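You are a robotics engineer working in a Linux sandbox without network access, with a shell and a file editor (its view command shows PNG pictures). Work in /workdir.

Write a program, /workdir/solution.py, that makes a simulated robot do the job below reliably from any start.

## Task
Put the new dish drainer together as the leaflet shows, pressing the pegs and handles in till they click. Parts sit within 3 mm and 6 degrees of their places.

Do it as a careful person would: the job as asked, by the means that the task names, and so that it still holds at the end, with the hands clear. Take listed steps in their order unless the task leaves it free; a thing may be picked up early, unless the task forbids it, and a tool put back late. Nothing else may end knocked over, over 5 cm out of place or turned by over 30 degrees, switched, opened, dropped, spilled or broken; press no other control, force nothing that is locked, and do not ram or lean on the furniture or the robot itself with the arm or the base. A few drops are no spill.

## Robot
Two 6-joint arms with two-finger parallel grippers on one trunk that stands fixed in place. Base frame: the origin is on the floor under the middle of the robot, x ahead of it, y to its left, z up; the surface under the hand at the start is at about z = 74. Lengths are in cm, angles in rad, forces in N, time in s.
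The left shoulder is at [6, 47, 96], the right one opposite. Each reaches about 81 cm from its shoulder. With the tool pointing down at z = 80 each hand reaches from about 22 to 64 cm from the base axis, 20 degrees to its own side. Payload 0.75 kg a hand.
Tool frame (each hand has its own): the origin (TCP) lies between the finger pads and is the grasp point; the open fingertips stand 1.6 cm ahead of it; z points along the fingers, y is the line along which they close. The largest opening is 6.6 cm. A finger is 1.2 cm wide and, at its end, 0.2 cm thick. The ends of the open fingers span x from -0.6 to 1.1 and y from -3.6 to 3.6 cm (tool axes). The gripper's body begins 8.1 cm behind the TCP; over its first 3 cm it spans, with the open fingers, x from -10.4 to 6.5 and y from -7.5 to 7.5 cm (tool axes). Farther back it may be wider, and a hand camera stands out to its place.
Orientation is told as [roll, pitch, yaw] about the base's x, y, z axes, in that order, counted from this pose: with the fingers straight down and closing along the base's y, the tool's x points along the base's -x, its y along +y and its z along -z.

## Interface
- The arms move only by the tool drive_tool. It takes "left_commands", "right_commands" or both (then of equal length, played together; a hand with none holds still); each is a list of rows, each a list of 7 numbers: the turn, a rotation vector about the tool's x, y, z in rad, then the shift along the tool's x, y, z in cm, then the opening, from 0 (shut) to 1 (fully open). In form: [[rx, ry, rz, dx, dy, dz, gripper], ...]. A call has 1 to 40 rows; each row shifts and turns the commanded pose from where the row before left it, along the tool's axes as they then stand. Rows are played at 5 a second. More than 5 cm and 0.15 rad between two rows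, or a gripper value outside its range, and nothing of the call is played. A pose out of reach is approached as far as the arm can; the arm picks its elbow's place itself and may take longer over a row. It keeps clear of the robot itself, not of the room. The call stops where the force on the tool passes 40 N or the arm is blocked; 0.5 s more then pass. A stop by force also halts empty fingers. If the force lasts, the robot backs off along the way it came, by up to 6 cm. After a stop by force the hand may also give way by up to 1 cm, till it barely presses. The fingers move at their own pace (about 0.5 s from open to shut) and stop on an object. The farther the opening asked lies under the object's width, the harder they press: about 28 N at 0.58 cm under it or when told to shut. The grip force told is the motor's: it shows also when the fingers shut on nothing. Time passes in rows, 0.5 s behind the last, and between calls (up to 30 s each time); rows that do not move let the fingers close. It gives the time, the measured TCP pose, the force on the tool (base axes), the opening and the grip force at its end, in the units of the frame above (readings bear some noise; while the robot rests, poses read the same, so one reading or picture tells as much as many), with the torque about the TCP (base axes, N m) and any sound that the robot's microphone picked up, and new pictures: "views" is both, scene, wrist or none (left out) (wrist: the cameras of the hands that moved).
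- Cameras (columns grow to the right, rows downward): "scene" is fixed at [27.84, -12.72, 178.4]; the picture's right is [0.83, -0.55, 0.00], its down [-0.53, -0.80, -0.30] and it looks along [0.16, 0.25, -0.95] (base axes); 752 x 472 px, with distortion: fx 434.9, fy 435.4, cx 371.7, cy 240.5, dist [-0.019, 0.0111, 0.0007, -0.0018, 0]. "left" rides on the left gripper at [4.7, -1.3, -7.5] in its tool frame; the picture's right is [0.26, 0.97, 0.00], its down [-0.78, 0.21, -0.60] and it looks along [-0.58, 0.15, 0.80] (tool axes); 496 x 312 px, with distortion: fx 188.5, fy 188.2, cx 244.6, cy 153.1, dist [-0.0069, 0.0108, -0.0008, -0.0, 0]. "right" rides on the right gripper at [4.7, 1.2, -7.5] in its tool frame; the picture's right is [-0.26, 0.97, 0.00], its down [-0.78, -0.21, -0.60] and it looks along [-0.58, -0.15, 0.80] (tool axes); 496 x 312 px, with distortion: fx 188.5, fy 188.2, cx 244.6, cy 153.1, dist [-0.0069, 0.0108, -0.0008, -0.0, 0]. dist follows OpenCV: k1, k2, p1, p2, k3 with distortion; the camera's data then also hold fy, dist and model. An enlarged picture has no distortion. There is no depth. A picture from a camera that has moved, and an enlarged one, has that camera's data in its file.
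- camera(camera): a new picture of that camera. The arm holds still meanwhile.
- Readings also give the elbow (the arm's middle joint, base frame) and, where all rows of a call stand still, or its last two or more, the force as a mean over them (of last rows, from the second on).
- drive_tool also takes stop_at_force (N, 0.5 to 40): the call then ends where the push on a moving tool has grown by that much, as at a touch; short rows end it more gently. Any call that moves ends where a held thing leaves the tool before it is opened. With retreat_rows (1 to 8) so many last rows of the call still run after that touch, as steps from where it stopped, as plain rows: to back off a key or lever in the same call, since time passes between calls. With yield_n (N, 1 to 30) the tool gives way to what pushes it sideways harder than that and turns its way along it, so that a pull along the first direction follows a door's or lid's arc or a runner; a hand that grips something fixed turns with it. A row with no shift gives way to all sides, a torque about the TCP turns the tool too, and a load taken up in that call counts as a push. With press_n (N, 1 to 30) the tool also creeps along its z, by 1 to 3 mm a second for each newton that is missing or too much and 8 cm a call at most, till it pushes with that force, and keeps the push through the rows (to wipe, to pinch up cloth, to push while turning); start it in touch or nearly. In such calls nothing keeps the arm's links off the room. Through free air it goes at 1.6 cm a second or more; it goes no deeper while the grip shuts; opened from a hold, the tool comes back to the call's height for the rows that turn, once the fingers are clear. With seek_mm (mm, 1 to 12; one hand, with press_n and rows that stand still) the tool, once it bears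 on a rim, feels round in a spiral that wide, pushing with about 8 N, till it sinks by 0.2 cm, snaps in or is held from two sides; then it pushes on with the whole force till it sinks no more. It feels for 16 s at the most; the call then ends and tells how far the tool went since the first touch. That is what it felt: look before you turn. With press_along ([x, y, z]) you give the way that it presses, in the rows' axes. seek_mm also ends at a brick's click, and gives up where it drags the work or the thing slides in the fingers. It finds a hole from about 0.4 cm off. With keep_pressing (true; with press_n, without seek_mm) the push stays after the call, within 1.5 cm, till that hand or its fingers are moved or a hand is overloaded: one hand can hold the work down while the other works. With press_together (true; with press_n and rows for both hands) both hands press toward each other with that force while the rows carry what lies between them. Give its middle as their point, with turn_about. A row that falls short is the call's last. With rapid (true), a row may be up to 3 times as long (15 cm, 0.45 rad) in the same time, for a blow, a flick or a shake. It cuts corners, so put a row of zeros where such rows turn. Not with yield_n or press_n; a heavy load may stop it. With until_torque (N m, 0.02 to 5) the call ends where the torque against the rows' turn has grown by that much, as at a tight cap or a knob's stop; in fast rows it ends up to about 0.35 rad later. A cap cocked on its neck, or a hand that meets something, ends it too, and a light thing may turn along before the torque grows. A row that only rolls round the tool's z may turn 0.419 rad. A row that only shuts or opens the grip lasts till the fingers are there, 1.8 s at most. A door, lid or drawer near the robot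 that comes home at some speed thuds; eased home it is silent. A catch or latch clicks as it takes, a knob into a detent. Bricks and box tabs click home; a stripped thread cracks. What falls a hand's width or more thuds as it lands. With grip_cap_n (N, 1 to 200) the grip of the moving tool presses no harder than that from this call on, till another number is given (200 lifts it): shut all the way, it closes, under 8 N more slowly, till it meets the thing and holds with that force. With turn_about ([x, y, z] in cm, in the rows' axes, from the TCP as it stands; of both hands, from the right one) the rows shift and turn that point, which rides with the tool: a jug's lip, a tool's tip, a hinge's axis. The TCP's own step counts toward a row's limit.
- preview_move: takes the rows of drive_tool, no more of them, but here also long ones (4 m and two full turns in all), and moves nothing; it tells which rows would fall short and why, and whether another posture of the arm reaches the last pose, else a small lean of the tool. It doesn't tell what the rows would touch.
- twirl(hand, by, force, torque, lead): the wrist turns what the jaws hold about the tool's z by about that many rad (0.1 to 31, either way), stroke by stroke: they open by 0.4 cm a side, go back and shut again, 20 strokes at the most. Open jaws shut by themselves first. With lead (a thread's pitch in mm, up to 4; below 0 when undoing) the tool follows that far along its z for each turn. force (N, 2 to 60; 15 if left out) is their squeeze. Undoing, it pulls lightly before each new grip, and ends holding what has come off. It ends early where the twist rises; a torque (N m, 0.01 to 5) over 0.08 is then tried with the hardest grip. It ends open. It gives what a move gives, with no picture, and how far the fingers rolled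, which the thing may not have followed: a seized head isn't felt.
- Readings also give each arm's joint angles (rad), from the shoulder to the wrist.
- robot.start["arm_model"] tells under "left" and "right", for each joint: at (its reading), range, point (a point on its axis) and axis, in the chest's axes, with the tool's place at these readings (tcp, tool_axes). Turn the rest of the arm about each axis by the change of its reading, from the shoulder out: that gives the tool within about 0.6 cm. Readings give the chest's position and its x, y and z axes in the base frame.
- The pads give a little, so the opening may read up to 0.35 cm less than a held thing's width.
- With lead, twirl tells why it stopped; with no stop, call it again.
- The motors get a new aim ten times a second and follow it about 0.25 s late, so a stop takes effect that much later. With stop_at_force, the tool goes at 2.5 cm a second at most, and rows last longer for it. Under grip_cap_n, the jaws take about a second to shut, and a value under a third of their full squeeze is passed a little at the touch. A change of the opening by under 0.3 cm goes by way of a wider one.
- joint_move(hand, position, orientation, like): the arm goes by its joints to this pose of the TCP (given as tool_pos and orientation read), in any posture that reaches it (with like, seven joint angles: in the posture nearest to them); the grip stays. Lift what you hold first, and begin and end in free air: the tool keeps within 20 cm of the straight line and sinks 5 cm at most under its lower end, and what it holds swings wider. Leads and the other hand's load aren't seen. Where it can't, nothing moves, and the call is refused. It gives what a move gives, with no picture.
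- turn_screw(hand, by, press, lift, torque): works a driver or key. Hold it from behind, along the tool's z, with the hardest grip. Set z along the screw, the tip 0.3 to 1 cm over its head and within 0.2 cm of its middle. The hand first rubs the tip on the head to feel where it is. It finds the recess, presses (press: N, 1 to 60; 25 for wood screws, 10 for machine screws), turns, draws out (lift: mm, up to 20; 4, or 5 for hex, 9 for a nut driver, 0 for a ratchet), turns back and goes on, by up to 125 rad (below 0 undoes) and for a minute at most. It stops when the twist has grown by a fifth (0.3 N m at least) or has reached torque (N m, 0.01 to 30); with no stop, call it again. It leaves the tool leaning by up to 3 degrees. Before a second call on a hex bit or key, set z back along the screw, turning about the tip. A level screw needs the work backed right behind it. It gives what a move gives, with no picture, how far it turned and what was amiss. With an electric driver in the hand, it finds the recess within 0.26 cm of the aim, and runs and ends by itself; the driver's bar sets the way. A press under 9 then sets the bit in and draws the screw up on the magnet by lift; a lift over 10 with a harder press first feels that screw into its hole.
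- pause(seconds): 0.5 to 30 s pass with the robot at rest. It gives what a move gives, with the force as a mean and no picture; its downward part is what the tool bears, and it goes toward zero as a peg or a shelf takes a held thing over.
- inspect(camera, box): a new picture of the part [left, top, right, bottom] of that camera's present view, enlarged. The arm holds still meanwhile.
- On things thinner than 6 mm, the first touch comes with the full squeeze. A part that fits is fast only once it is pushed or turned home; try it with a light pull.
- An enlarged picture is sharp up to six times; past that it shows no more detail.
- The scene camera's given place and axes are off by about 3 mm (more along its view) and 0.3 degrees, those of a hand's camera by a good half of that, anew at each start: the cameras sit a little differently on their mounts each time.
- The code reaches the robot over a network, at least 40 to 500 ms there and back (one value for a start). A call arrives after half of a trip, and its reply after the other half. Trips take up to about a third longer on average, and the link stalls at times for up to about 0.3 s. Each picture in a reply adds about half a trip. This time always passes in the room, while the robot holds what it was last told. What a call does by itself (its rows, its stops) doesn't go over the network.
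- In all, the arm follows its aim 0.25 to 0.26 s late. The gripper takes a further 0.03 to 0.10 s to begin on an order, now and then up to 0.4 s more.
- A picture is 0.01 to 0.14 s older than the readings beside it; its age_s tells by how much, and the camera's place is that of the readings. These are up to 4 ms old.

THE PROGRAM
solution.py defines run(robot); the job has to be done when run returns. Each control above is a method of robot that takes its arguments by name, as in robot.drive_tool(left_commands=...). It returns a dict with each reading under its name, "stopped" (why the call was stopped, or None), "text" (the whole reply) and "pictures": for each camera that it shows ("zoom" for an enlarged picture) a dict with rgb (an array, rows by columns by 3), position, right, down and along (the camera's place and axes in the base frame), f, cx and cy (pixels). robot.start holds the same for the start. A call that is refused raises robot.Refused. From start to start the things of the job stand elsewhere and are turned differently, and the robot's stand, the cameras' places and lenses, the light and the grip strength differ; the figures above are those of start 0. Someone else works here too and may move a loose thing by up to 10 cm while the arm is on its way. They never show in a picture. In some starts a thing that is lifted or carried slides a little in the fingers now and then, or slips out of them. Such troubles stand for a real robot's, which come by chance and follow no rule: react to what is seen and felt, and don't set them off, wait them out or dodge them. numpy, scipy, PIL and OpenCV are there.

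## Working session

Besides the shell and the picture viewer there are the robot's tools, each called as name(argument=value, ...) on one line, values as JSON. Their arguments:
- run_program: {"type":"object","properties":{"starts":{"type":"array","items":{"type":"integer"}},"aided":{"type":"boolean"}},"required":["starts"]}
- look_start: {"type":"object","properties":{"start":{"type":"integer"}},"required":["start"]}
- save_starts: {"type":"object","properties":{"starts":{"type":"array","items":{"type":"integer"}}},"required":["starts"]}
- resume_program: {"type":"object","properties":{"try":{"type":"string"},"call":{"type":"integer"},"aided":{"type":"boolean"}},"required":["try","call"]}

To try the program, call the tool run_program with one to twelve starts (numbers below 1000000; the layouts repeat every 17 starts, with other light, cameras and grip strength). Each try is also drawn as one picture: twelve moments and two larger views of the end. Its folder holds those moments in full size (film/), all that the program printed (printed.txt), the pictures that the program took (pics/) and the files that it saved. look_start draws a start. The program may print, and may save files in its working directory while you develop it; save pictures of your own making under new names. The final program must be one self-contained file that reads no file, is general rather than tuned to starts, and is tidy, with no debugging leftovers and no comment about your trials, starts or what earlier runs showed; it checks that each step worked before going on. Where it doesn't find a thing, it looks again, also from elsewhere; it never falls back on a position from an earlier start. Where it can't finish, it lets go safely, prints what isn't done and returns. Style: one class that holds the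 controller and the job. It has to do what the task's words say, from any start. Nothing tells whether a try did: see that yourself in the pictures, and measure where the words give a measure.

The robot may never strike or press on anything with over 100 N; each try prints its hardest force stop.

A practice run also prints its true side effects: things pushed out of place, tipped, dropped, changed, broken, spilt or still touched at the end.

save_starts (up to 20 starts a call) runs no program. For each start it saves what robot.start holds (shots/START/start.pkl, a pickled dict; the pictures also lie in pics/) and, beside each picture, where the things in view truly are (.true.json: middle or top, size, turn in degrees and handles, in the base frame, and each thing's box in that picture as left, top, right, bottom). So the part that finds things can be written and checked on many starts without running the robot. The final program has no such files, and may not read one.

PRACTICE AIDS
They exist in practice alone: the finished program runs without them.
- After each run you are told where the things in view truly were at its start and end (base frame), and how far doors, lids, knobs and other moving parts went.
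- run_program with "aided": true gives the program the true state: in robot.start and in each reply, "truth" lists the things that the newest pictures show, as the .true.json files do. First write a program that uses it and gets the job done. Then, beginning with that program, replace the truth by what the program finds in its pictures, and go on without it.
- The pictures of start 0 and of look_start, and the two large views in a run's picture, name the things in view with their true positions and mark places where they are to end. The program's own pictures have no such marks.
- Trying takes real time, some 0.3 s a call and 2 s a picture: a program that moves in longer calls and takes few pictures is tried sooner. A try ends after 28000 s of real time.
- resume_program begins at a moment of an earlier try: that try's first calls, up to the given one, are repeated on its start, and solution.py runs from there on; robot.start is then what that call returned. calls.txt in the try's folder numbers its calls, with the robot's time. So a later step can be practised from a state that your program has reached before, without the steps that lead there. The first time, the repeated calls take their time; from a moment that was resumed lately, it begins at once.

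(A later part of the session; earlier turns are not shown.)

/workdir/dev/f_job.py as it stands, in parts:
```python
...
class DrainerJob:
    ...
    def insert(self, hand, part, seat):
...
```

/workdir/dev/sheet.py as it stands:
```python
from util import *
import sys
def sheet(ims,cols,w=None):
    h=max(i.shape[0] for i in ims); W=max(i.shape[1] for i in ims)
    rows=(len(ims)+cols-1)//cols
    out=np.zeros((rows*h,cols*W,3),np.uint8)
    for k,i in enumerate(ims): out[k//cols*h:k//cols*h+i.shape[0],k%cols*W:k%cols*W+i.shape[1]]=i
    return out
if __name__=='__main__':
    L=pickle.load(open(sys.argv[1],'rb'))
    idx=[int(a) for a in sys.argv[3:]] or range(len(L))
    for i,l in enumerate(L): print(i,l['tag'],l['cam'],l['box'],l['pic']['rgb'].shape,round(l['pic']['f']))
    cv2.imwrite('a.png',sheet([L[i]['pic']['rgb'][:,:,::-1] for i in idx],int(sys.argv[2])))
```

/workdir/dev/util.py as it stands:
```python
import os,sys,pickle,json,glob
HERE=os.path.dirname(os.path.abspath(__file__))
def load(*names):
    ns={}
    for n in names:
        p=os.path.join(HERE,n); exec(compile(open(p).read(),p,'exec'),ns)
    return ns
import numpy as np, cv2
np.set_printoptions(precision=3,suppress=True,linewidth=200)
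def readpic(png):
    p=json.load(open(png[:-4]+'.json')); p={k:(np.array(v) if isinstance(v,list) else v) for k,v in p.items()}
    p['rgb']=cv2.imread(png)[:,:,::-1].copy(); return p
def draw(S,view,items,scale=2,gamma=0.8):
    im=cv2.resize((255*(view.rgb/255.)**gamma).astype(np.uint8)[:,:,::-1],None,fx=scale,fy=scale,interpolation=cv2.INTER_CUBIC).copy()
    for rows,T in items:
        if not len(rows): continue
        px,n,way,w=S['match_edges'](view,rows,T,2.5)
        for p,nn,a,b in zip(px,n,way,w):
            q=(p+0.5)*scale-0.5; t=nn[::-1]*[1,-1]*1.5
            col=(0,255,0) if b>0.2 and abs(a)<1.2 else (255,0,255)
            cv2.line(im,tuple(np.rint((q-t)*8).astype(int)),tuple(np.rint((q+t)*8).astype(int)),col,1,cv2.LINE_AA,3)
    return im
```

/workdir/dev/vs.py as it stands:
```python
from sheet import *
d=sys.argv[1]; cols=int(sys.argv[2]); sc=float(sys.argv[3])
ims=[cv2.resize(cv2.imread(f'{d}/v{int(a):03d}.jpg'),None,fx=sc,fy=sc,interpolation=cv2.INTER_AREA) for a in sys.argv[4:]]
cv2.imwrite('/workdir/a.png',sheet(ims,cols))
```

```bash
cd /workdir; ls runs/014_start12; cat runs/014_start12/log.txt | cut -c1-200 | head -230
```

```text
calls.txt
end.jpg
film
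film.png
log.txt
pics
printed.txt
side0.jpg
side11.jpg
side12.jpg
side8.jpg
solution.py
v000.jpg
v001.jpg
v002.jpg
v003.jpg
v004.jpg
v005.jpg
v006.jpg
v007.jpg
v008.jpg
v009.jpg
v010.jpg
v011.jpg
v012.jpg
v013.jpg
v014.jpg
v015.jpg
v016.jpg
v017.jpg
v018.jpg
v019.jpg
v020.jpg
v021.jpg
v022.jpg
v023.jpg
v024.jpg
v025.jpg
v026.jpg
v027.jpg
v028.jpg
v029.jpg
v030.jpg
v031.jpg
v032.jpg
v033.jpg
v034.jpg
v035.jpg
v036.jpg
v037.jpg
v038.jpg
v039.jpg
v040.jpg
v041.jpg
v042.jpg
v043.jpg
v044.jpg
v045.jpg
v046.jpg
v047.jpg
v048.jpg
7 choose tall 0.00 (0.00 0 0) 3.14 
7 choose tall 0.00 (0.00 0 0) 3.14 
7 choose tall 0.00 (0.00 0 0) 3.14 
12 hand hoop_tray 0.74 [0.18 0.02 -0.01 | -0.6 0.0 3.0] #0
12 part 0.87 [-0.05 -0.09 -0.00 | -0.6 -0.1 0.2] 
15 settle [-0.01 -0.12 -0.06] [-0.01  0.   -0.  ] 
15 hand hoop_tray 0.71 [0.17 -0.00 -0.00 | -0.6 -0.0 3.1] #1
15 part 0.85 [-0.06 -0.09 -0.00 | -0.6 -0.3 0.2] 
18 settle [-0.02  0.03  0.03] [0. 0. 0.] 
20 grip 0.67 22.10 
24 held 0.96 [-0.17 -0.00 -0.04 | 0.0 -1.0 0.2] 
24 lifted 0.67 #2
30 held 0.96 [0.06 -0.01 0.07 | -0.5 -0.0 0.2] 
30 hand base 0.61 [0.14 -0.08 -0.06 | -0.9 -0.1 2.9] #3
30 off [-0.05 0.32 10.51 | 0.5 -0.8 -0.3] TRUE d [-0.03  0.31] z 10.0 yaw -1 tilt 2 base [44.5, 1.2] 1.0  
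34 settle [ 0.21  0.24 -0.08] [ 0.01 -0.01  0.  ] 
36 settle [-0.06  0.15 -0.24] [ 0.  0. -0.] 
38 settle [-0.1   0.17 -0.23] [ 0.  0. -0.] 
40 settle [ 0.07  0.07 -0.09] [ 0.   -0.    0.01] 
40 held 0.96 [0.03 -0.01 -0.00 | 0.0 0.2 0.1] 
40 hand base 0.63 [0.15 -0.11 -0.09 | -0.9 -0.1 3.0] #4
40 off [-0.01 0.04 2.49 | 0.1 0.2 0.3] TRUE d [0.07 0.01] z 2.0 yaw 0 tilt 2 base [44.5, 1.2] 1.0  
43 settle [ 0.17 -0.17  0.19] [-0. -0. -0.] 
45 settle [ 0.12  0.19 -0.02] [0.   0.   0.01] 
47 settle [ 0.13  0.18 -0.05] [ 0. -0.  0.] 
49 settle [-0.05  0.17 -0.27] [0. 0. 0.] 
49 held 0.89 [-0.19 -0.03 -0.02 | 0.1 -1.1 0.2] 
49 hand base 0.61 [0.10 -0.09 -0.10 | -1.0 -0.1 2.9] #5
49 off [-0.10 -0.01 1.33 | -1.0 0.2 -0.3] TRUE d [0.07 0.01] z 0.8 yaw 0 tilt 0 base [44.5, 1.2] 1.0  
51 down [-0.07 -0.01 0.88 | 0.2 0.2 -0.2] [-1.7, 3.3, -0.6] TRUE d [ 0.07 -0.09] z 0.4 yaw 0 tilt 2 base [44.5, 1.2] 1.0  
53 down [0.18 -0.16 0.77 | -0.0 -0.2 -0.1] [1.9, -0.6, 4.3] TRUE d [ 0.17 -0.09] z 0.2 yaw 0 tilt 2 base [44.5, 1.1] 1.0  
54 down [0.25 -0.26 0.54 | -0.3 -0.2 0.1] [-0.1, 2.8, 5.8] TRUE d [ 0.17 -0.09] z 0.1 yaw 0 tilt 2 base [44.5, 0.9] 1.0  
56 push 4 [0.19 -0.24 0.53 | -0.3 -0.2 -0.1] [-1.5, 3.6, 9.9] TRUE d [ 0.17 -0.09] z 0.1 yaw 0 tilt 1 base [44.5, 0.9] 1.0  
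58 push 8 [0.07 -0.23 0.50 | -0.2 0.2 0.1] [1.4, -0.5, 15.7] TRUE d [ 0.17 -0.09] z 0.1 yaw 0 tilt 1 base [44.5, 0.9] 1.0  
60 held 0.91 [-0.20 -0.07 -0.04 | 0.5 -1.3 0.0] 
60 hand base 0.56 [-0.03 -0.00 -0.08 | -1.0 -0.2 2.4] #6
60 seated [-0.07 -0.27 0.58 | -1.3 0.7 -0.3] 
62 opened TRUE d [ 0.07 -0.09] z 0.1 yaw 0 tilt 0 base [44.5, 0.9] 1.0  
65 left TRUE d [ 0.07 -0.09] z 0.1 yaw 0 tilt 0 base [44.5, 0.9] 1.0  
65 choose tall 0.00 (0.00 0 0) 3.14 
65 choose tall 0.00 (0.00 0 0) 3.14 
69 hand hoop_tray 0.71 [0.13 0.06 -0.01 | -0.5 0.3 3.0] #7
69 part 0.81 [-0.04 -0.02 0.00 | -0.1 -0.0 -0.1] 
72 settle [-0.02 -0.46 -0.07] [-0.02  0.01  0.  ] 
74 settle [-0.15  0.09 -0.16] [-0.    0.01  0.  ] 
76 settle [-0.03  0.   -0.07] [-0.   -0.   -0.01] 
76 hand hoop_tray 0.68 [0.13 0.06 -0.01 | -0.5 0.3 3.0] #8
76 part 0.87 [-0.08 -0.11 -0.00 | -0.7 -0.3 0.1] 
79 settle [ 0.03 -0.2   0.28] [ 0. -0. -0.] 
81 settle [ 0.14 -0.04  0.06] [-0.   -0.01 -0.01] 
83 settle [-0.07  0.06 -0.33] [0.   0.01 0.  ] 
85 settle [ 0.01  0.15 -0.29] [-0.    0.01 -0.  ] 
87 grip 0.64 21.90 
90 held 0.93 [-0.10 0.07 -0.11 | 0.3 -1.1 0.1] 
90 lifted 0.64 #9
95 held 0.88 [-0.00 0.01 -0.05 | 0.1 -0.1 0.1] 
95 hand base 0.61 [-0.18 0.14 -0.11 | -0.8 -0.0 2.4] #10
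95 off [0.13 0.26 10.86 | -0.1 -0.7 -0.6] TRUE d [0.07 0.16] z 10.9 yaw 0 tilt 1 base [44.5, 0.9] 1.0  
99 settle [0.55 0.22 0.07] [ 0.01 -0.02  0.01] 
101 settle [-0.13 -0.   -0.01] [ 0. -0. -0.] 
101 held 0.92 [0.02 -0.01 -0.05 | -0.2 0.3 0.2] 
101 hand base 0.65 [-0.20 0.08 -0.13 | -0.8 -0.1 2.4] #11
101 off [-0.24 -0.03 2.64 | 0.5 -0.3 -0.3] TRUE d [-0.13 -0.14] z 2.6 yaw 0 tilt 2 base [44.5, 0.9] 1.0  
103 settle [-0.15  0.05 -0.06] [ 0.  0. -0.] 
105 settle [0.1  0.07 0.08] [-0. -0.  0.] 
108 settle [0.22 0.   0.23] [-0.  0. -0.] 
110 settle [-0.04  0.08 -0.14] [0. 0. 0.] 
110 held 0.91 [0.01 -0.02 -0.07 | 0.0 0.0 0.1] 
110 hand base 0.65 [-0.18 0.08 -0.13 | -0.8 -0.1 2.4] #12
110 off [-0.08 0.06 1.53 | 0.1 0.2 -0.0] TRUE d [ 0.07 -0.04] z 1.5 yaw 1 tilt 1 base [44.5, 0.9] 1.0  
112 down [0.19 -0.05 1.15 | -0.4 -0.1 0.0] [1.9, -1.1, 2.5] TRUE d [ 0.17 -0.14] z 1.1 yaw 1 tilt 1 base [44.5, 0.9] 1.0  
113 down [0.49 0.02 1.06 | -0.4 -0.4 0.3] [-0.2, 3.4, 0.9] TRUE d [ 0.17 -0.04] z 1.0 yaw 1 tilt 3 base [44.6, 0.8] 1.0  
115 down [0.60 -0.01 0.64 | -0.7 -0.6 0.2] [0.3, 1.9, 5.4] TRUE d [ 0.27 -0.04] z 1.0 yaw 1 tilt 3 base [44.6, 0.8] 1.0  
117 push 4 [0.59 0.22 0.10 | -0.4 -0.5 -0.1] [1.7, -0.3, 1.8] TRUE d [0.27 0.16] z 0.5 yaw 0 tilt 4 base [44.6, 0.8] 1.0  
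120 push 8 [0.03 0.08 -0.38 | -0.3 0.0 -0.3] [-2.7, 2.1, 9.1] TRUE d [-0.03  0.06] z 0.1 yaw 0 tilt 1 base [44.6, 0.8] 1.0  
121 held 0.73 [-0.08 -0.09 -0.09 | 1.0 -0.5 -0.1] 
121 hand base 0.62 [-0.23 0.08 -0.14 | -0.6 -0.0 2.4] #13
121 seated [-0.10 -0.05 -0.17 | -0.6 1.0 -0.3] 
122 opened TRUE d [-0.13 -0.04] z 0.1 yaw 0 tilt 0 base [44.6, 0.8] 1.0  
126 left TRUE d [-0.13 -0.04] z 0.1 yaw 0 tilt 0 base [44.6, 0.8] 1.0  
126 choose tall 0.04 (0.00 0 0) 0.00 
131 hand hoop_tray 0.67 [0.21 0.19 -0.01 | -1.0 0.3 3.0] #14
131 part 0.87 [-0.03 -0.07 0.00 | -0.6 0.2 0.0] 
133 settle [ 0.08 -0.26 -0.2 ] [-0.01  0.   -0.  ] 
135 settle [-0.04 -0.06  0.12] [-0.   -0.01 -0.  ] 
135 hand hoop_tray 0.65 [0.19 0.15 0.00 | -0.9 0.3 2.9] #15
135 part 0.88 [-0.06 -0.12 -0.00 | -0.9 -0.1 0.2] 
138 settle [-0.09  0.08 -0.06] [ 0.    0.01 -0.  ] 
140 settle [-0.08 -0.09 -0.2 ] [-0. -0.  0.] 
142 settle [ 0.14 -0.05 -0.01] [-0. -0.  0.] 
144 settle [-0.11  0.02 -0.21] [0. 0. 0.] 
146 grip 0.65 21.90 
150 held 0.94 [-0.08 0.06 -0.09 | -0.3 -0.4 0.2] 
150 lifted 0.65 #16
154 held 0.84 [0.03 0.02 -0.01 | -0.2 0.9 -0.2] 
154 hand base 0.66 [-0.60 0.31 -0.15 | -0.5 -0.3 2.1] #17
154 off [-0.23 0.75 11.13 | -0.7 -1.0 -0.6] TRUE d [-0.33  0.71] z 11.3 yaw 0 tilt 1 base [44.6, 0.8] 1.0  
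158 settle [0.24 0.05 0.21] [-0.   -0.01 -0.  ] 
160 settle [0.09 0.31 0.05] [ 0.01 -0.    0.  ] 
162 settle [ 0.   -0.01 -0.09] [ 0.  0. -0.] 
162 held 0.84 [0.00 -0.06 -0.01 | 0.2 -0.7 0.8] 
162 hand base 0.66 [-0.52 0.30 -0.16 | -0.5 -0.4 2.2] #18
162 off [0.09 -0.02 2.52 | 1.0 -0.3 -0.9] TRUE d [-0.03 -0.09] z 2.7 yaw 0 tilt 1 base [44.6, 0.8] 1.0  
165 settle [ 0.03 -0.13 -0.06] [ 0. -0. -0.] 
167 settle [-0.09  0.09 -0.25] [0.01 0.   0.  ] 
169 settle [-0.01  0.05  0.07] [0. 0. 0.] 
169 held 0.79 [0.00 -0.04 -0.04 | 0.1 0.1 0.5] 
169 hand base 0.65 [-0.55 0.26 -0.19 | -0.5 -0.4 2.3] #19
169 off [0.01 0.11 1.73 | 0.2 -0.1 -0.4] TRUE d [-0.13  0.11] z 1.8 yaw 1 tilt 0 base [44.6, 0.8] 1.0  
171 down [0.04 -0.23 1.07 | -0.4 -0.1 -0.1] [2.6, -3.8, 0.0] TRUE d [-0.13 -0.09] z 1.2 yaw 1 tilt 1 base [44.6, 0.8] 1.0  
173 down [0.22 -0.05 0.85 | -0.2 -0.4 -0.2] [0.2, 1.7, 0.4] TRUE d [-0.03  0.01] z 1.0 yaw 1 tilt 1 base [44.6, 0.8] 1.0  
175 down [0.22 0.07 0.29 | -0.2 -0.1 -0.2] [0.8, -0.8, -0.1] TRUE d [0.07 0.11] z 0.4 yaw 1 tilt 2 base [44.6, 0.8] 1.0  
177 push 4 [0.02 0.16 0.03 | -0.1 0.0 -0.6] [-2.3, 0.7, 3.5] TRUE d [-0.03  0.11] z 0.2 yaw 0 tilt 1 base [44.6, 0.8] 1.0  
179 push 8 [-0.22 -0.08 -0.12 | -0.4 0.3 -1.1] [-1.1, 0.1, 10.5] TRUE d [-0.23  0.01] z 0.1 yaw 0 tilt 1 base [44.6, 0.8] 1.0  
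180 held 0.80 [-0.10 -0.30 -0.02 | 2.0 -0.5 -0.2] 
180 hand base 0.65 [-0.54 0.26 -0.15 | -0.3 -0.1 2.5] #20
180 seated [0.04 0.09 -0.01 | 0.5 -1.4 -0.8] 
182 opened TRUE d [0.07 0.01] z 0.1 yaw 0 tilt 0 base [44.5, 0.8] 1.0  
186 left TRUE d [0.07 0.01] z 0.1 yaw 0 tilt 0 base [44.5, 0.8] 1.0  
186 choose low 0.81 (0.00 0.20 -0.12) 3.14 
186 choose low 0.81 (0.00 0.20 -0.12) 3.14 
186 choose low 0.81 (0.00 0.20 -0.12) 3.14 
191 hand hoop_tray 0.52 [0.13 0.05 -0.06 | -1.1 -0.3 2.5] #21
191 part 0.82 [-0.01 -0.06 -0.00 | -0.5 0.0 -0.4] 
194 settle [ 0.04 -0.21  0.57] [-0.02 -0.01  0.  ] 
196 settle [-0.14  0.06 -0.05] [-0.  0. -0.] 
198 settle [ 0.06  0.2  -0.15] [0. 0. 0.] 
200 settle [ 0.17 -0.03 -0.16] [-0. -0.  0.] 
200 hand hoop_tray 0.46 [0.03 -0.02 -0.05 | -0.8 -1.1 2.1] #22
200 part 0.75 [-0.02 -0.07 -0.00 | -0.7 -0.1 -0.8] 
203 settle [ 0.16 -0.08 -0.03] [-0. -0.  0.] 
205 settle [-0.13 -0.09 -0.13] [ 0.    0.   -0.01] 
207 settle [-0.18  0.22 -0.2 ] [0.01 0.   0.  ] 
209 settle [-0.2  -0.11  0.06] [-0. -0. -0.] 
211 grip 0.68 21.90 
214 held 0.86 [-0.06 0.10 0.12 | -1.6 -0.6 -0.3] 
214 lifted 0.68 #23
219 held 0.79 [-0.01 0.03 -0.04 | -0.2 0.1 0.0] 
219 hand base 0.67 [-0.20 0.14 -0.07 | -0.8 0.5 2.1] #24
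219 off [-0.18 0.75 10.83 | 2.1 0.8 -0.0] TRUE d [-0.13  0.85] z 11.0 yaw -1 tilt 2 base [44.5, 0.8] 1.0  
223 settle [ 0.15  0.32 -0.34] [ 0.01 -0.    0.  ] 
225 settle [ 0.07  0.14 -0.1 ] [0. 0. 0.] 
227 settle [-0.1   0.    0.03] [ 0.  0. -0.] 
227 held 0.70 [-0.00 0.00 -0.02 | -0.1 0.1 -0.1] 
227 hand base 0.62 [-0.23 0.14 -0.10 | -1.1 0.3 2.2] #25
227 off [-0.12 -0.04 2.63 | -0.1 0.1 0.0] TRUE d [-0.13  0.15] z 2.9 yaw -1 tilt 1 base [44.5, 0.8] 1.0  
230 settle [-0.02  0.05  0.17] [0. 0. 0.] 
232 settle [-0.02  0.    0.16] [ 0. -0.  0.] 
234 settle [-0.02  0.11  0.04] [ 0.  0. -0.] 
236 settle [-0.02  0.1  -0.15] [ 0. -0. -0.] 
236 held 0.65 [-0.00 -0.01 -0.02 | -0.1 -0.2 -0.3] 
236 hand base 0.61 [-0.23 0.18 -0.10 | -1.2 0.2 2.2] #26
236 off [-0.07 0.07 1.47 | -0.2 0.0 0.2] TRUE d [-0.13  0.25] z 1.8 yaw -1 tilt 0 base [44.5, 0.8] 1.0  
238 down [0.20 -0.16 0.98 | -0.2 -0.2 -0.1] [4.0, -4.2, -0.6] TRUE d [ 0.07 -0.05] z 1.2 yaw -1 tilt 0 base [44.5, 0.8] 1.0  
240 down [0.19 -0.16 0.83 | -0.3 -0.2 0.5] [-1.3, 3.0, 0.2] TRUE d [ 0.07 -0.05] z 1.0 yaw -1 tilt 1 base [44.5, 0.8] 1.0  
242 down [0.30 -0.03 0.23 | -0.3 -0.2 0.4] [0.1, -0.2, -0.1] TRUE d [0.07 0.05] z 0.5 yaw 0 tilt 2 base [44.6, 0.8] 1.0  
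244 push 4 [0.26 0.05 -0.07 | 0.1 0.1 0.4] [-0.5, -0.5, 4.2] TRUE d [-0.03  0.05] z 0.2 yaw 0 tilt 2 base [44.6, 0.8] 1.0  
246 push 8 [0.19 -0.03 -0.18 | 0.4 -0.0 0.4] [-2.9, 1.8, 11.9] TRUE d [-0.03  0.05] z 0.1 yaw 0 tilt 1 base [44.6, 0.8] 1.0  
247 held 0.65 [-0.04 -0.06 -0.11 | 0.5 -0.1 -0.5] 
247 hand base 0.56 [-0.22 0.16 -0.12 | -1.1 0.2 2.2] #27
247 seated [0.10 -0.14 -0.04 | 0.5 0.5 0.9] 
249 opened TRUE d [-0.03 -0.05] z 0.1 yaw 0 tilt 0 base [44.6, 0.8] 1.0  
253 left TRUE d [-0.03 -0.05] z 0.1 yaw 0 tilt 0 base [44.6, 0.8] 1.0  
257 choose cup 9.17 (1.57 0.52 0) -1.57 
257 choose cup 9.17 (0.00 0.52 0) 0.00 
257 skip 6 9.17 
257 choose handle 0.18 (0.00 0 -0.12) 0.00 
257 choose handle 0.17 (0.00 0 -0.12) 0.00 
261 hand peg_tray 0.75 [0.31 0.31 0.35 | 0.2 1.3 1.3] #28
261 part 0.86 [0.00 0.01 0.00 | 0.1 -0.3 0.4] 
264 settle [-0.31  0.13 -0.38] [ 0.01  0.01 -0.  ] 
267 settle [ 0.1  -0.02 -0.21] [ 0.  0. -0.] 
267 hand peg_tray 0.73 [0.21 0.32 0.25 | 0.1 0.9 1.3] #29
267 part 0.87 [0.01 -0.01 0.00 | -0.1 -0.5 0.3] 
269 settle [-0.12 -0.02 -0.08] [ 0. -0. -0.] 
271 settle [ 0.04 -0.04  0.16] [ 0.  0. -0.] 
273 grip 0.86 21.70 
277 held 0.66 [-0.09 -0.04 -0.02 | -0.0 -1.6 0.2] 
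277 lifted 0.86 #30
283 held 0.67 [-0.05 0.02 -0.20 | -1.4 0.5 -0.0] 
283 hand base 0.61 [0.19 0.44 0.20 | -0.2 0.6 1.0] #31
283 off [-0.00 0.03 11.00 | -0.9 -0.0 -0.4] TRUE d [0.1  0.07] z 10.6 yaw -1 tilt 3 base [44.6, 0.8] 1.0  
287 settle [ 0.54 -0.05  0.3 ] [-0.   -0.02  0.  ] 
289 settle [ 0.09 -0.04  0.05] [-0. -0. -0.] 
289 held 0.63 [0.13 -0.05 -0.00 | 0.4 1.1 0.0] 
289 hand base 0.60 [0.12 0.49 0.11 | -0.3 0.3 0.9] #32
289 off [0.11 -0.11 2.58 | -0.9 -0.8 -0.2] TRUE d [0.2  0.07] z 2.2 yaw 0 tilt 2 base [44.6, 0.8] 1.0  
292 settle [0.08 0.14 0.02] [ 0. -0.  0.] 
294 settle [ 0.01  0.02 -0.08] [ 0.   -0.   -0.01] 
294 held 0.69 [-0.00 -0.01 -0.00 | 0.1 0.1 -0.1] 
294 hand base 0.63 [0.07 0.49 0.06 | -0.5 -0.0 1.0] #33
294 off [0.07 0.09 1.50 | 0.3 -0.6 -0.1] TRUE d [0.2  0.17] z 1.2 yaw 0 tilt 2 base [44.6, 0.8] 1.0  
296 down [0.22 0.04 1.37 | 0.3 0.1 -0.4] [-0.5, -2.6, 2.3] TRUE d [0.3  0.17] z 1.1 yaw 0 tilt 4 base [44.6, 0.9] 1.0  
298 down [0.18 -0.22 0.46 | -0.3 0.1 -0.2] [0.8, 0.3, -0.9] TRUE d [ 0.2  -0.03] z 0.2 yaw 0 tilt 5 base [44.6, 1.0] 1.0  
300 down [0.01 -0.00 0.28 | 0.0 -0.1 -0.2] [-1.2, 0.9, 5.0] TRUE d [0.1  0.07] z 0.0 yaw 0 tilt 2 base [44.6, 1.0] 1.0 heard: snap 
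302 push 5 [-0.21 0.03 0.26 | -0.0 0.1 -0.2] [-1.8, -2.4, 10.5] TRUE d [-0.    0.07] z 0.0 yaw 0 tilt 0 base [44.6, 1.0] 1.0  
304 push 10 [-0.23 0.06 0.25 | 0.2 0.2 -0.2] [2.9, 5.1, 17.4] TRUE d [-0.    0.07] z 0.0 yaw 0 tilt 0 base [44.6, 1.0] 1.0  
306 push 15 [-0.27 0.01 0.14 | 0.2 0.6 -0.3] [2.2, 1.3, 18.1] TRUE d [-0.    0.07] z 0.0 yaw 0 tilt 0 base [44.6, 1.0] 1.0  
308 push 20 [-0.39 -0.51 -0.97 | -0.7 1.5 -0.4] [5.0, 8.6, 19.7] TRUE d [-0.    0.07] z 0.0 yaw 0 tilt 0 base [44.4, 0.9] 1.0  
310 push 25 [-0.72 -1.34 -2.41 | -1.9 2.7 -0.5] [5.0, 7.8, 19.3] TRUE d [-0.   -0.13] z 0.0 yaw 0 tilt 0 base [44.1, 0.7] 1.0  
312 push 30 [-1.03 -1.94 -3.50 | -2.7 3.8 -0.4] [4.6, 5.2, 29.3] TRUE d [-0.   -0.03] z 0.0 yaw 0 tilt 0 base [43.9, 0.4] 1.0  
314 held 0.35 [0.00 -0.23 0.01 | 1.8 0.0 -0.2] 
314 hand base 0.16 [0.07 0.49 0.06 | -0.5 -0.0 1.0] #34
314 seated [-0.81 -1.86 -3.45 | -2.5 1.9 -0.0] 
316 opened TRUE d [-0.   -0.13] z 0.0 yaw 0 tilt 0 base [43.8, 0.4] 1.0  
320 left TRUE d [-0.   -0.13] z 0.0 yaw 0 tilt 0 base [43.8, 0.4] 1.0  
320 choose peg 0.06 (0.00 0 0) 4.71 
320 choose peg 0.06 (0.00 0 0) 4.71 
320 choose peg 0.06 (0.00 0 0) 4.71 
320 choose peg 0.06 (0.00 0 0) 4.71 
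325 hand peg_tray 0.77 [0.12 0.29 0.32 | -0.5 0.2 1.7] #35
325 part 0.86 [-0.01 -0.01 -0.00 | -0.1 0.0 0.0] 
328 settle [-0.07  0.43  0.12] [ 0.02  0.   -0.  ] 
330 settle [-0.17 -0.1  -0.05] [-0.  0.  0.] 
332 settle [-0.02 -0.12  0.04] [0. 0. 0.] 
332 hand peg_tray 0.78 [0.12 0.29 0.31 | -0.4 0.2 1.7] #36
332 part 0.80 [-0.01 -0.01 -0.00 | -0.2 0.1 0.0] 
335 settle [-0.07  0.18  0.06] [-0.  0.  0.] 
337 settle [ 0.07  0.06 -0.06] [0. 0. 0.] 
339 grip 1.18 22.10 
342 held 0.82 [-0.09 -0.10 -0.15 | -0.2 -1.5 0.0] 
342 lifted 1.15 #37
349 held 0.57 [-0.01 -0.05 0.00 | 0.1 0.0 0.0] 
349 hand base 0.69 [1.25 -0.26 0.12 | -0.1 0.1 0.7] #38
349 off [1.48 0.01 10.36 | -0.8 0.1 -1.4] TRUE d [1.47 0.06] z 10.4 yaw -20 tilt 0 base [43.8, 0.4] 1.0  
353 settle [ 0.46 -0.23 -0.17] [-0.01 -0.01 -0.01] 
355 settle [-0.07  0.07 -0.34] [-0. -0.  0.] 
355 held 0.75 [0.02 -0.02 0.05 | 0.1 0.2 -0.0] 
355 hand base 0.76 [1.35 -0.22 0.11 | -0.3 0.3 0.8] #39
355 off [-0.17 0.20 2.20 | -0.1 0.2 0.3] TRUE d [-0.23  0.06] z 2.3 yaw -18 tilt 1 base [43.8, 0.4] 1.0  
```

View /workdir/runs/014_start12/end.jpg

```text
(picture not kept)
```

```bash
cd /workdir; cat runs/014_start12/log.txt | cut -c1-200 | tail -n +231; cat runs/014_start12/printed.txt | head -30; python dev/vs.py runs/014_start12 2 0.6 38 39 40 45 46 47
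```

```text
357 settle [-0.25 -0.35 -0.34] [-0.    0.01 -0.  ] 
360 settle [-0.02 -0.18  0.2 ] [-0. -0.  0.] 
362 settle [ 0.08 -0.07  0.25] [ 0. -0.  0.] 
364 settle [0.   0.17 0.02] [0.01 0.   0.  ] 
364 held 0.79 [-0.00 -0.01 0.05 | 0.2 0.3 -0.0] 
364 hand base 0.76 [1.38 -0.21 0.12 | -0.4 0.3 0.9] #40
364 off [-0.09 0.24 1.58 | 0.7 0.2 0.2] TRUE d [-0.13  0.06] z 1.7 yaw -18 tilt 1 base [43.8, 0.4] 1.0  
366 down [0.24 0.07 1.17 | -0.1 -0.2 0.1] [-3.2, -3.9, -1.1] TRUE d [ 0.07 -0.04] z 1.3 yaw -18 tilt 1 base [43.8, 0.4] 1.0  
368 down [0.42 0.33 1.14 | 0.4 -0.5 -0.0] [-3.3, -4.6, 3.7] TRUE d [0.17 0.16] z 1.3 yaw -18 tilt 1 base [43.8, 0.4] 1.0  
370 down [0.57 0.82 1.10 | 1.3 -0.9 -0.1] [-0.1, 0.4, 6.1] TRUE d [0.27 0.46] z 1.3 yaw -18 tilt 2 base [43.8, 0.4] 1.0  
372 push 5 [0.56 0.81 1.10 | 1.2 -0.8 -0.1] [-3.5, -2.8, 8.8] TRUE d [0.27 0.46] z 1.3 yaw -18 tilt 2 base [43.8, 0.4] 1.0  
374 push 10 [0.59 0.86 1.08 | 1.2 -0.8 -0.1] [-0.8, -0.5, 16.3] TRUE d [0.37 0.56] z 1.3 yaw -18 tilt 2 base [43.8, 0.4] 1.0  
376 push 15 [0.60 0.93 1.00 | 1.0 -0.7 -0.2] [2.1, 2.8, 19.1] TRUE d [0.37 0.56] z 1.3 yaw -17 tilt 3 base [43.8, 0.4] 1.0  
378 push 20 [0.53 0.38 0.03 | -0.0 -0.1 -0.5] [0.7, -1.0, 18.6] TRUE d [0.37 0.26] z 1.3 yaw -16 tilt 2 base [43.8, 0.4] 1.0  
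380 push 25 [0.38 -0.87 -1.53 | -2.2 1.1 -1.0] [-1.2, -4.4, 19.4] TRUE d [ 0.27 -0.74] z 1.1 yaw -15 tilt 15 base [43.8, 0.4] 1.0  
383 push 30 [0.00 -3.10 -4.65 | -5.5 3.5 -1.9] [0.5, -1.6, 11.8] TRUE d [ 0.07 -4.24] z -2.0 yaw -5 tilt 76 base [44.0, 1.2] 1.0  
384 held 0.04 [0.14 -0.10 -0.00 | 0.6 0.3 0.0] 
384 hand base 0.13 [1.38 -0.21 0.12 | -0.4 0.3 0.9] #41
384 seated [0.21 -2.95 -4.28 | -5.2 3.5 -1.9] 
386 opened TRUE d [-0.03 -4.64] z -2.2 yaw -8 tilt 121 base [44.0, 1.2] 1.0  
389 left TRUE d [-0.03 -4.64] z -2.2 yaw -9 tilt 121 base [44.0, 1.2] 1.0  
389 choose peg 0.25 (0.00 0.20 0) 0.52 
389 choose peg 0.25 (0.00 0.20 0) 0.52 
389 choose peg 0.25 (0.00 0.20 0) 0.52 
394 hand peg_tray 0.71 [0.15 0.29 0.28 | -0.6 0.4 1.7] #42
394 part 0.65 [-0.01 -0.00 -0.00 | -0.0 0.0 -0.0] 
397 settle [0.27 0.12 0.33] [ 0.01 -0.01  0.  ] 
399 settle [0.11 0.1  0.09] [-0.   -0.01 -0.  ] 
401 settle [-0.2  -0.03 -0.15] [-0.  0.  0.] 
404 settle [-0.06  0.1  -0.03] [0. 0. 0.] 
404 hand peg_tray 0.68 [0.16 0.31 0.28 | -0.6 0.5 1.7] #43
404 part 0.62 [-0.01 0.00 -0.00 | 0.1 0.1 -0.0] 
406 settle [0.13 0.2  0.18] [ 0. -0.  0.] 
408 settle [ 0.03 -0.01 -0.09] [ 0. -0.  0.] 
410 grip 1.18 21.50 
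414 held 0.61 [-0.12 -0.22 0.01 | 1.4 -0.4 -0.0] 
414 lifted 1.15 #44
419 held 0.13 [-0.02 -0.03 0.00 | 0.1 -0.1 -0.0] 
419 hand base 0.57 [0.29 0.03 0.16 | -0.7 0.5 0.8] #45
419 off [0.23 -0.42 10.34 | -1.0 0.2 -1.2] TRUE d [ 0.37 -0.56] z 10.5 yaw 0 tilt 2 base [44.0, 1.2] 1.0  
422 settle [-0.02 -0.39 -0.47] [-0.01  0.   -0.01] 
424 settle [-0.11 -0.16 -0.33] [-0.01  0.01 -0.  ] 
427 settle [-0.15 -0.19 -0.14] [-0.01  0.01 -0.  ] 
429 settle [ 0.05 -0.03 -0.28] [-0.  0.  0.] 
429 held 0.28 [0.07 -0.04 -0.03 | 0.3 0.2 -0.0] 
429 hand base 0.55 [0.33 0.00 0.13 | -0.6 0.7 0.8] #46
429 off [0.10 -0.03 2.28 | -0.1 0.2 0.2] TRUE d [ 0.17 -0.16] z 2.4 yaw 1 tilt 2 base [44.0, 1.2] 1.0  
431 settle [0.16 0.35 0.32] [ 0.01 -0.01  0.  ] 
433 settle [ 0.09 -0.31 -0.21] [-0.  0.  0.] 
435 settle [-0.2  -0.17 -0.19] [-0.    0.01 -0.  ] 
438 settle [-0.01  0.04  0.46] [ 0.  0. -0.] 
438 held 0.29 [0.05 -0.05 -0.03 | 0.3 0.1 -0.0] 
438 hand base 0.55 [0.33 -0.03 0.10 | -0.5 0.7 0.8] #47
438 off [0.05 0.04 2.03 | 0.1 0.0 -0.2] TRUE d [ 0.07 -0.16] z 2.2 yaw 1 tilt 2 base [44.0, 1.2] 1.0  
440 down [0.09 -0.08 0.98 | -0.0 -0.2 0.2] [5.6, 3.9, 1.3] TRUE d [ 0.17 -0.26] z 1.1 yaw 1 tilt 2 base [44.0, 1.2] 1.0  
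442 down [0.06 0.00 0.86 | 0.2 -0.2 0.1] [0.5, 0.9, 0.0] TRUE d [ 0.07 -0.16] z 1.0 yaw 1 tilt 2 base [44.0, 1.2] 1.0  
444 down [0.07 0.04 0.49 | 0.2 -0.3 0.1] [0.1, -0.6, 1.5] TRUE d [ 0.07 -0.16] z 0.6 yaw 0 tilt 2 base [44.0, 1.2] 1.0  
446 push 5 [0.07 0.03 0.35 | 0.2 -0.4 0.1] [3.5, 3.9, 9.2] TRUE d [ 0.07 -0.16] z 0.5 yaw 1 tilt 2 base [44.0, 1.2] 1.0  
448 push 10 [-0.23 -0.19 -0.09 | -0.1 -0.0 0.0] [1.2, 0.9, 12.5] TRUE d [-0.13 -0.26] z 0.1 yaw 2 tilt 4 base [44.0, 1.2] 1.0 heard: snap 
450 push 15 [-0.36 -0.22 -0.24 | -0.3 0.1 0.0] [3.8, 3.9, 18.5] TRUE d [-0.23 -0.26] z 0.1 yaw 2 tilt 5 base [44.0, 1.2] 1.0  
452 push 20 [-0.81 -0.50 -0.94 | -1.0 0.7 0.1] [2.6, 4.4, 20.0] TRUE d [-0.33 -0.36] z 0.1 yaw 2 tilt 7 base [44.0, 1.2] 1.0  
454 push 25 [-2.03 -1.32 -2.95 | -2.8 2.6 0.0] [2.9, 3.2, 20.5] TRUE d [-0.43 -0.36] z 0.1 yaw 2 tilt 8 base [44.0, 1.2] 1.0  
456 push 30 [-3.75 -2.80 -5.96 | -5.7 5.5 0.2] [-0.7, -0.6, 3.7] TRUE d [-0.03 -0.16] z 0.1 yaw 2 tilt 2 base [44.0, 1.2] 1.0  
458 held 0.12 [0.22 -0.17 -0.03 | 1.0 0.6 -0.0] 
458 hand base 0.21 [0.33 -0.03 0.10 | -0.5 0.7 0.8] #48
458 seated [-3.71 -2.77 -5.95 | -5.7 5.4 0.3] 
460 opened TRUE d [-0.05 -0.13] z 0.1 yaw 1 tilt 2 base [44.1, 0.8] 2.0  
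463 left TRUE d [-0.05 -0.23] z 0.1 yaw 1 tilt 2 base [44.1, 0.8] 2.0  
```

View /workdir/a.png

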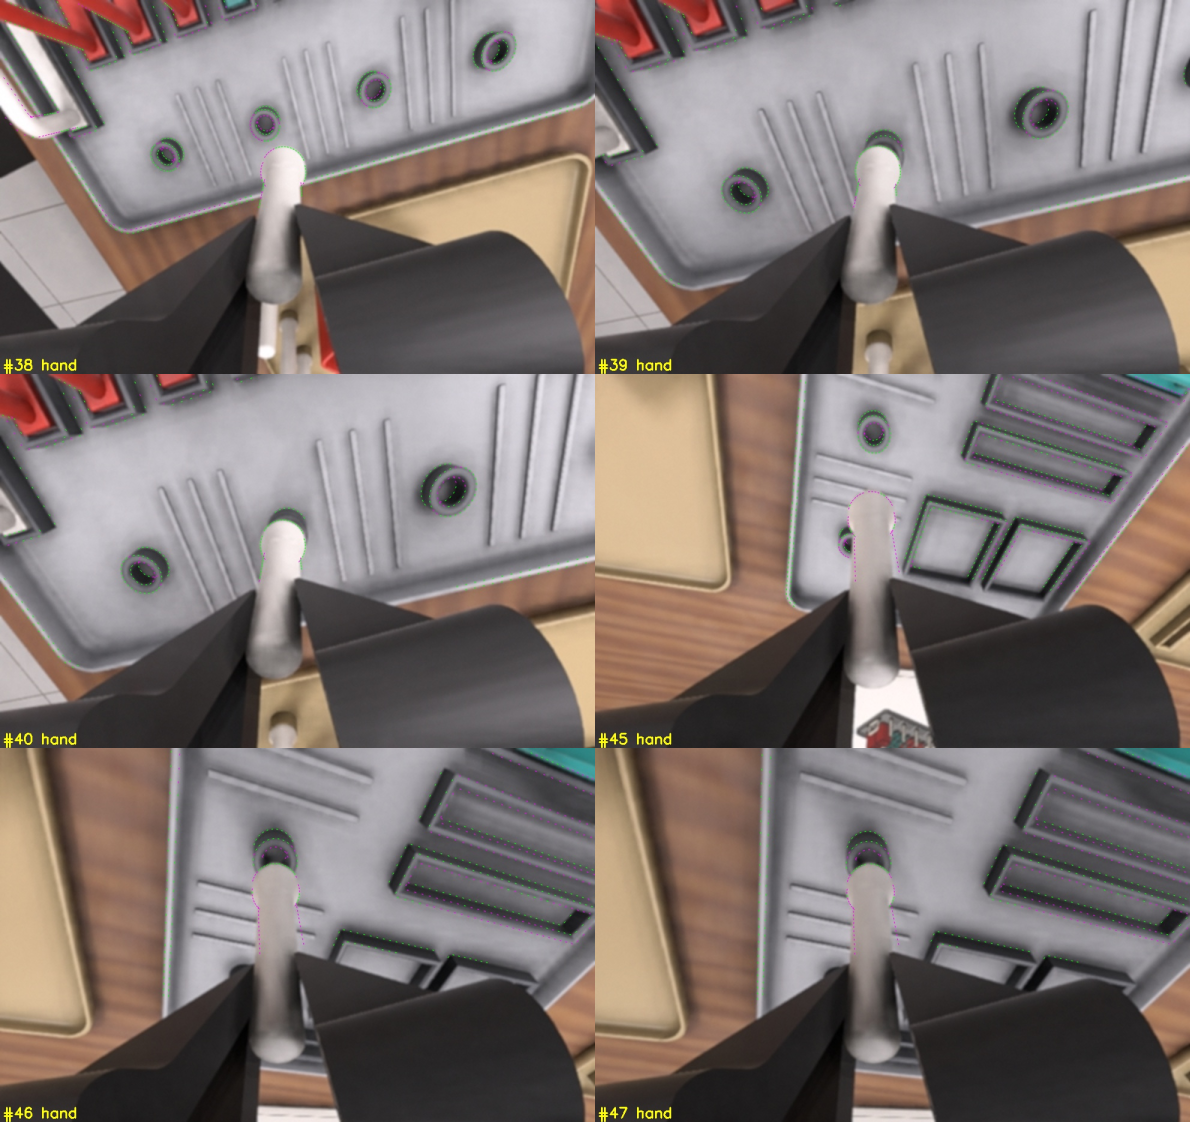

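```bash
cd /workdir; python dev/vs.py runs/014_start12 2 0.8 2 3 5 9 12 33; ls -la --time-style=full-iso runs/009_start*/log.pkl runs/009_start*/calls.txt; head -30 runs/014_start12/calls.txt | cut -c1-220
```

```text
-rw-r--r-- 1 agent agent      525 1970-01-01 00:00:00.000000000 +0000 runs/009_start1/calls.txt
-rw-r--r-- 1 agent agent 11843264 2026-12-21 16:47:15.627410081 +0000 runs/009_start1/log.pkl
-rw-r--r-- 1 agent agent      522 1970-01-01 00:00:00.000000000 +0000 runs/009_start13/calls.txt
-rw-r--r-- 1 agent agent 11843249 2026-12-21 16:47:17.883410215 +0000 runs/009_start13/log.pkl
-rw-r--r-- 1 agent agent      524 1970-01-01 00:00:00.000000000 +0000 runs/009_start6/calls.txt
-rw-r--r-- 1 agent agent 11843243 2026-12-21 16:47:18.375410244 +0000 runs/009_start6/log.pkl
-rw-r--r-- 1 agent agent      522 1970-01-01 00:00:00.000000000 +0000 runs/009_start9/calls.txt
-rw-r--r-- 1 agent agent 11843239 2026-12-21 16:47:17.591410198 +0000 runs/009_start9/log.pkl
1 3.7 s drive_tool
2 7.4 s drive_tool
3 7.6 s camera
4 11.5 s drive_tool
5 11.7 s inspect
6 15.4 s drive_tool
7 15.6 s inspect
8 18.4 s drive_tool
9 19.9 s drive_tool
10 21.8 s drive_tool
11 23.7 s drive_tool
12 23.9 s inspect
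13 25.8 s drive_tool
14 25.9 s inspect
15 30.4 s drive_tool
16 30.6 s inspect
17 33.8 s drive_tool
18 35.9 s drive_tool
19 38.0 s drive_tool
20 40.1 s drive_tool
21 40.5 s inspect
22 42.8 s drive_tool
23 44.9 s drive_tool
24 47.0 s drive_tool
25 49.1 s drive_tool
26 49.2 s inspect
27 51.1 s drive_tool
28 52.6 s drive_tool
29 54.3 s drive_tool
30 56.4 s drive_tool
```

View /workdir/a.png

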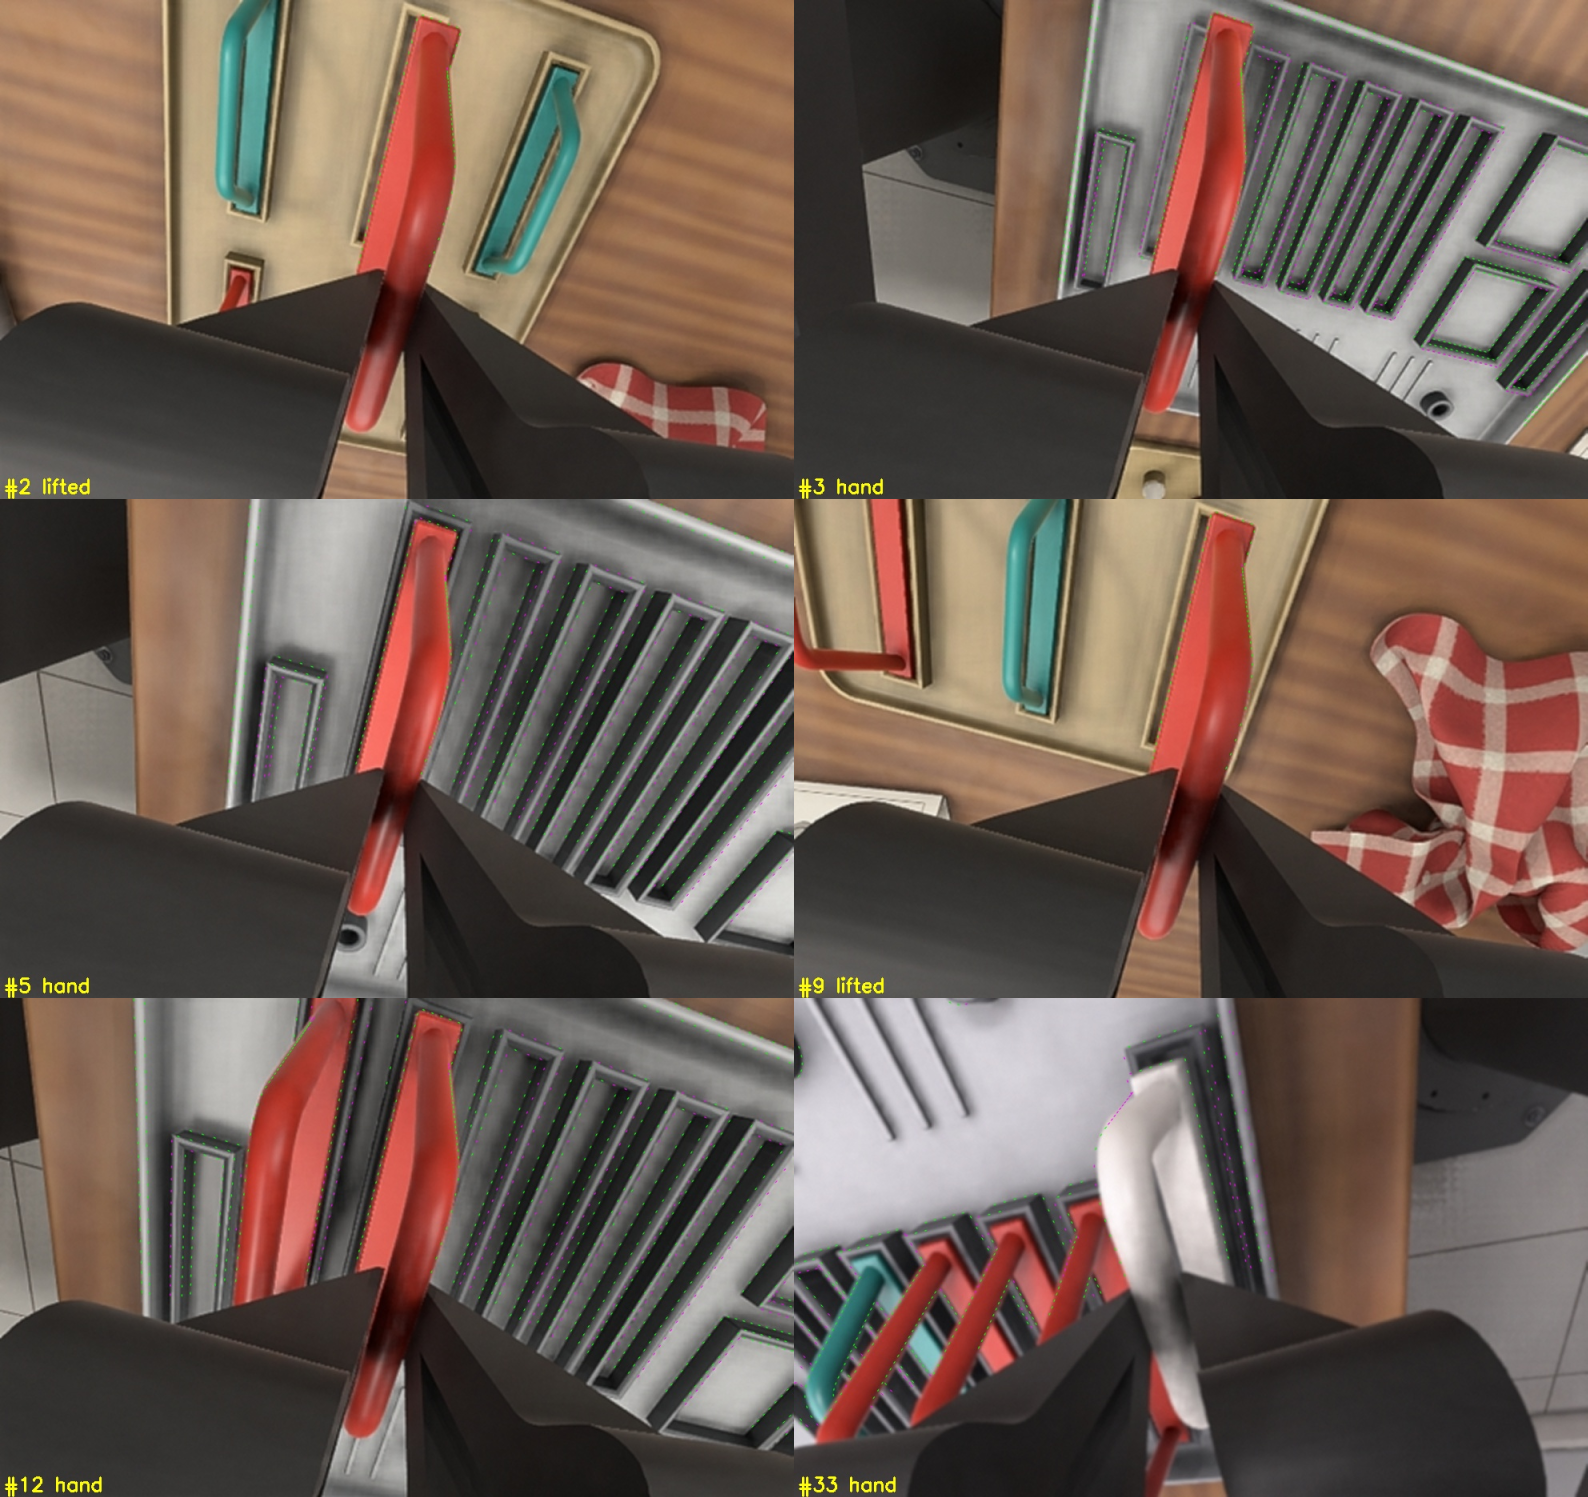

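```bash
cd /workdir; cat dev/cal0.py | head -40; cat dev/sheet.py; ls shots/0 shots/0/pics; python - <<'E'
import sys; sys.path.insert(0,'dev')
from sheet import *
import glob
ims=[cv2.resize(cv2.imread(glob.glob(f'shots/{k}/pics/*scene.png')[0]),None,fx=.66,fy=.66,interpolation=cv2.INTER_AREA) for k in range(16)]
cv2.imwrite('a.png',sheet(ims,4))
E
```

```text
# initial poses of things in calibration pictures
from util import *
from sheet import sheet
S=load('a_geom.py','b_model.py','c_vision.py'); globals().update(S)
import time
def tool(read,h):
    T=np.eye(4);T[:3,:3]=Rotation.from_euler('xyz',read[h+'_orientation']).as_matrix();T[:3,3]=read[h+'_tool_pos'];return T@TOOL_DOWN
KIND={'drainer base':'base','tall plate hoop':'tall','low plate hoop':'low','cutlery cup':'cup','tumbler peg':'peg','drainer handle':'handle'}
def things(truth):
    out=[]
    for t in truth:
        if t['name'] not in KIND: continue
        k=KIND[t['name']]
        out.append((k,flat(*t['centre'][:2],t['foot_top_z'][0],np.radians(t['yaw']+(90 if k in('tall','low','handle') else 0)))))
    H=[T for k,T in out if k in('tall','low')]
    if len(H)==6: out.append(('hoop_tray',flat(*np.mean([T[:2,3] for T in H],0),74,wrap(yaw_of(H[0]),np.pi))))
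    P=[T for k,T in out if k=='peg']; G=[T for k,T in out if k=='handle']
    if len(P)==4 and G:
        a=wrap(yaw_of(G[0]),np.pi); out.append(('peg_tray',flat(*np.mean([T[:2,3] for T in P],0),74,a)@pose((10.5,0,0))))
    return out
def viewof(l):
    v=make_view(l['pic'])
    if l['cam']!='scene': hide_fingers(v,tool(l['read'],l['cam']),l['read'][l['cam']+'_opening'])
    return v
def group_rows(v,items,A):
    # rows of all items in the frame of the anchor A (world poses)
    sil=[silhouette(v,k,T) for k,T in items]; out=[]
    for i,(k,T) in enumerate(items):
        hid=np.zeros_like(v.hidden)
        for j,(k2,T2) in enumerate(items):
            if j!=i and (k in('base','hoop_tray','peg_tray') or np.linalg.norm(T2[:3,3]-v.T[:3,3])<np.linalg.norm(T[:3,3]-v.T[:3,3])): hid|=sil[j]
        r=edges_of(v,k,T,hid).copy(); X=inverse(A)@T
        r[:,:3]=carry(X,r[:,:3]); r[:,3:6]=r[:,3:6]@X[:3,:3].T; r[:,6:9]=r[:,6:9]@X[:3,:3].T
        out.append(r)
    return np.vstack(out)
GROUP={'base':['base'],'wbase':['base'],'hoops':['hoop_tray','tall','low'],'whoops':['hoop_tray','tall','low'],'pegs':['peg_tray','peg','handle'],'pegz':['peg_tray','peg','handle'],'handlez':['peg_tray','peg','handle'],'wpegs':['peg_tray','peg','handle'],'cup':['cup']}
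if __name__=='__main__':
  data=[];ims=[]
  for st in (1,6,9,13):
    L=pickle.load(open(f'runs/009_start{st}/log.pkl','rb'))
from util import *
import sys
def sheet(ims,cols,w=None):
    h=max(i.shape[0] for i in ims); W=max(i.shape[1] for i in ims)
    rows=(len(ims)+cols-1)//cols
    out=np.zeros((rows*h,cols*W,3),np.uint8)
    for k,i in enumerate(ims): out[k//cols*h:k//cols*h+i.shape[0],k%cols*W:k%cols*W+i.shape[1]]=i
    return out
if __name__=='__main__':
    L=pickle.load(open(sys.argv[1],'rb'))
    idx=[int(a) for a in sys.argv[3:]] or range(len(L))
    for i,l in enumerate(L): print(i,l['tag'],l['cam'],l['box'],l['pic']['rgb'].shape,round(l['pic']['f']))
    cv2.imwrite('a.png',sheet([L[i]['pic']['rgb'][:,:,::-1] for i in idx],int(sys.argv[2])))
shots/0:
pics
start.pkl

shots/0/pics:
000_left.json
000_left.png
000_left.true.json
000_right.json
000_right.png
000_right.true.json
000_scene.json
000_scene.png
000_scene.true.json
```

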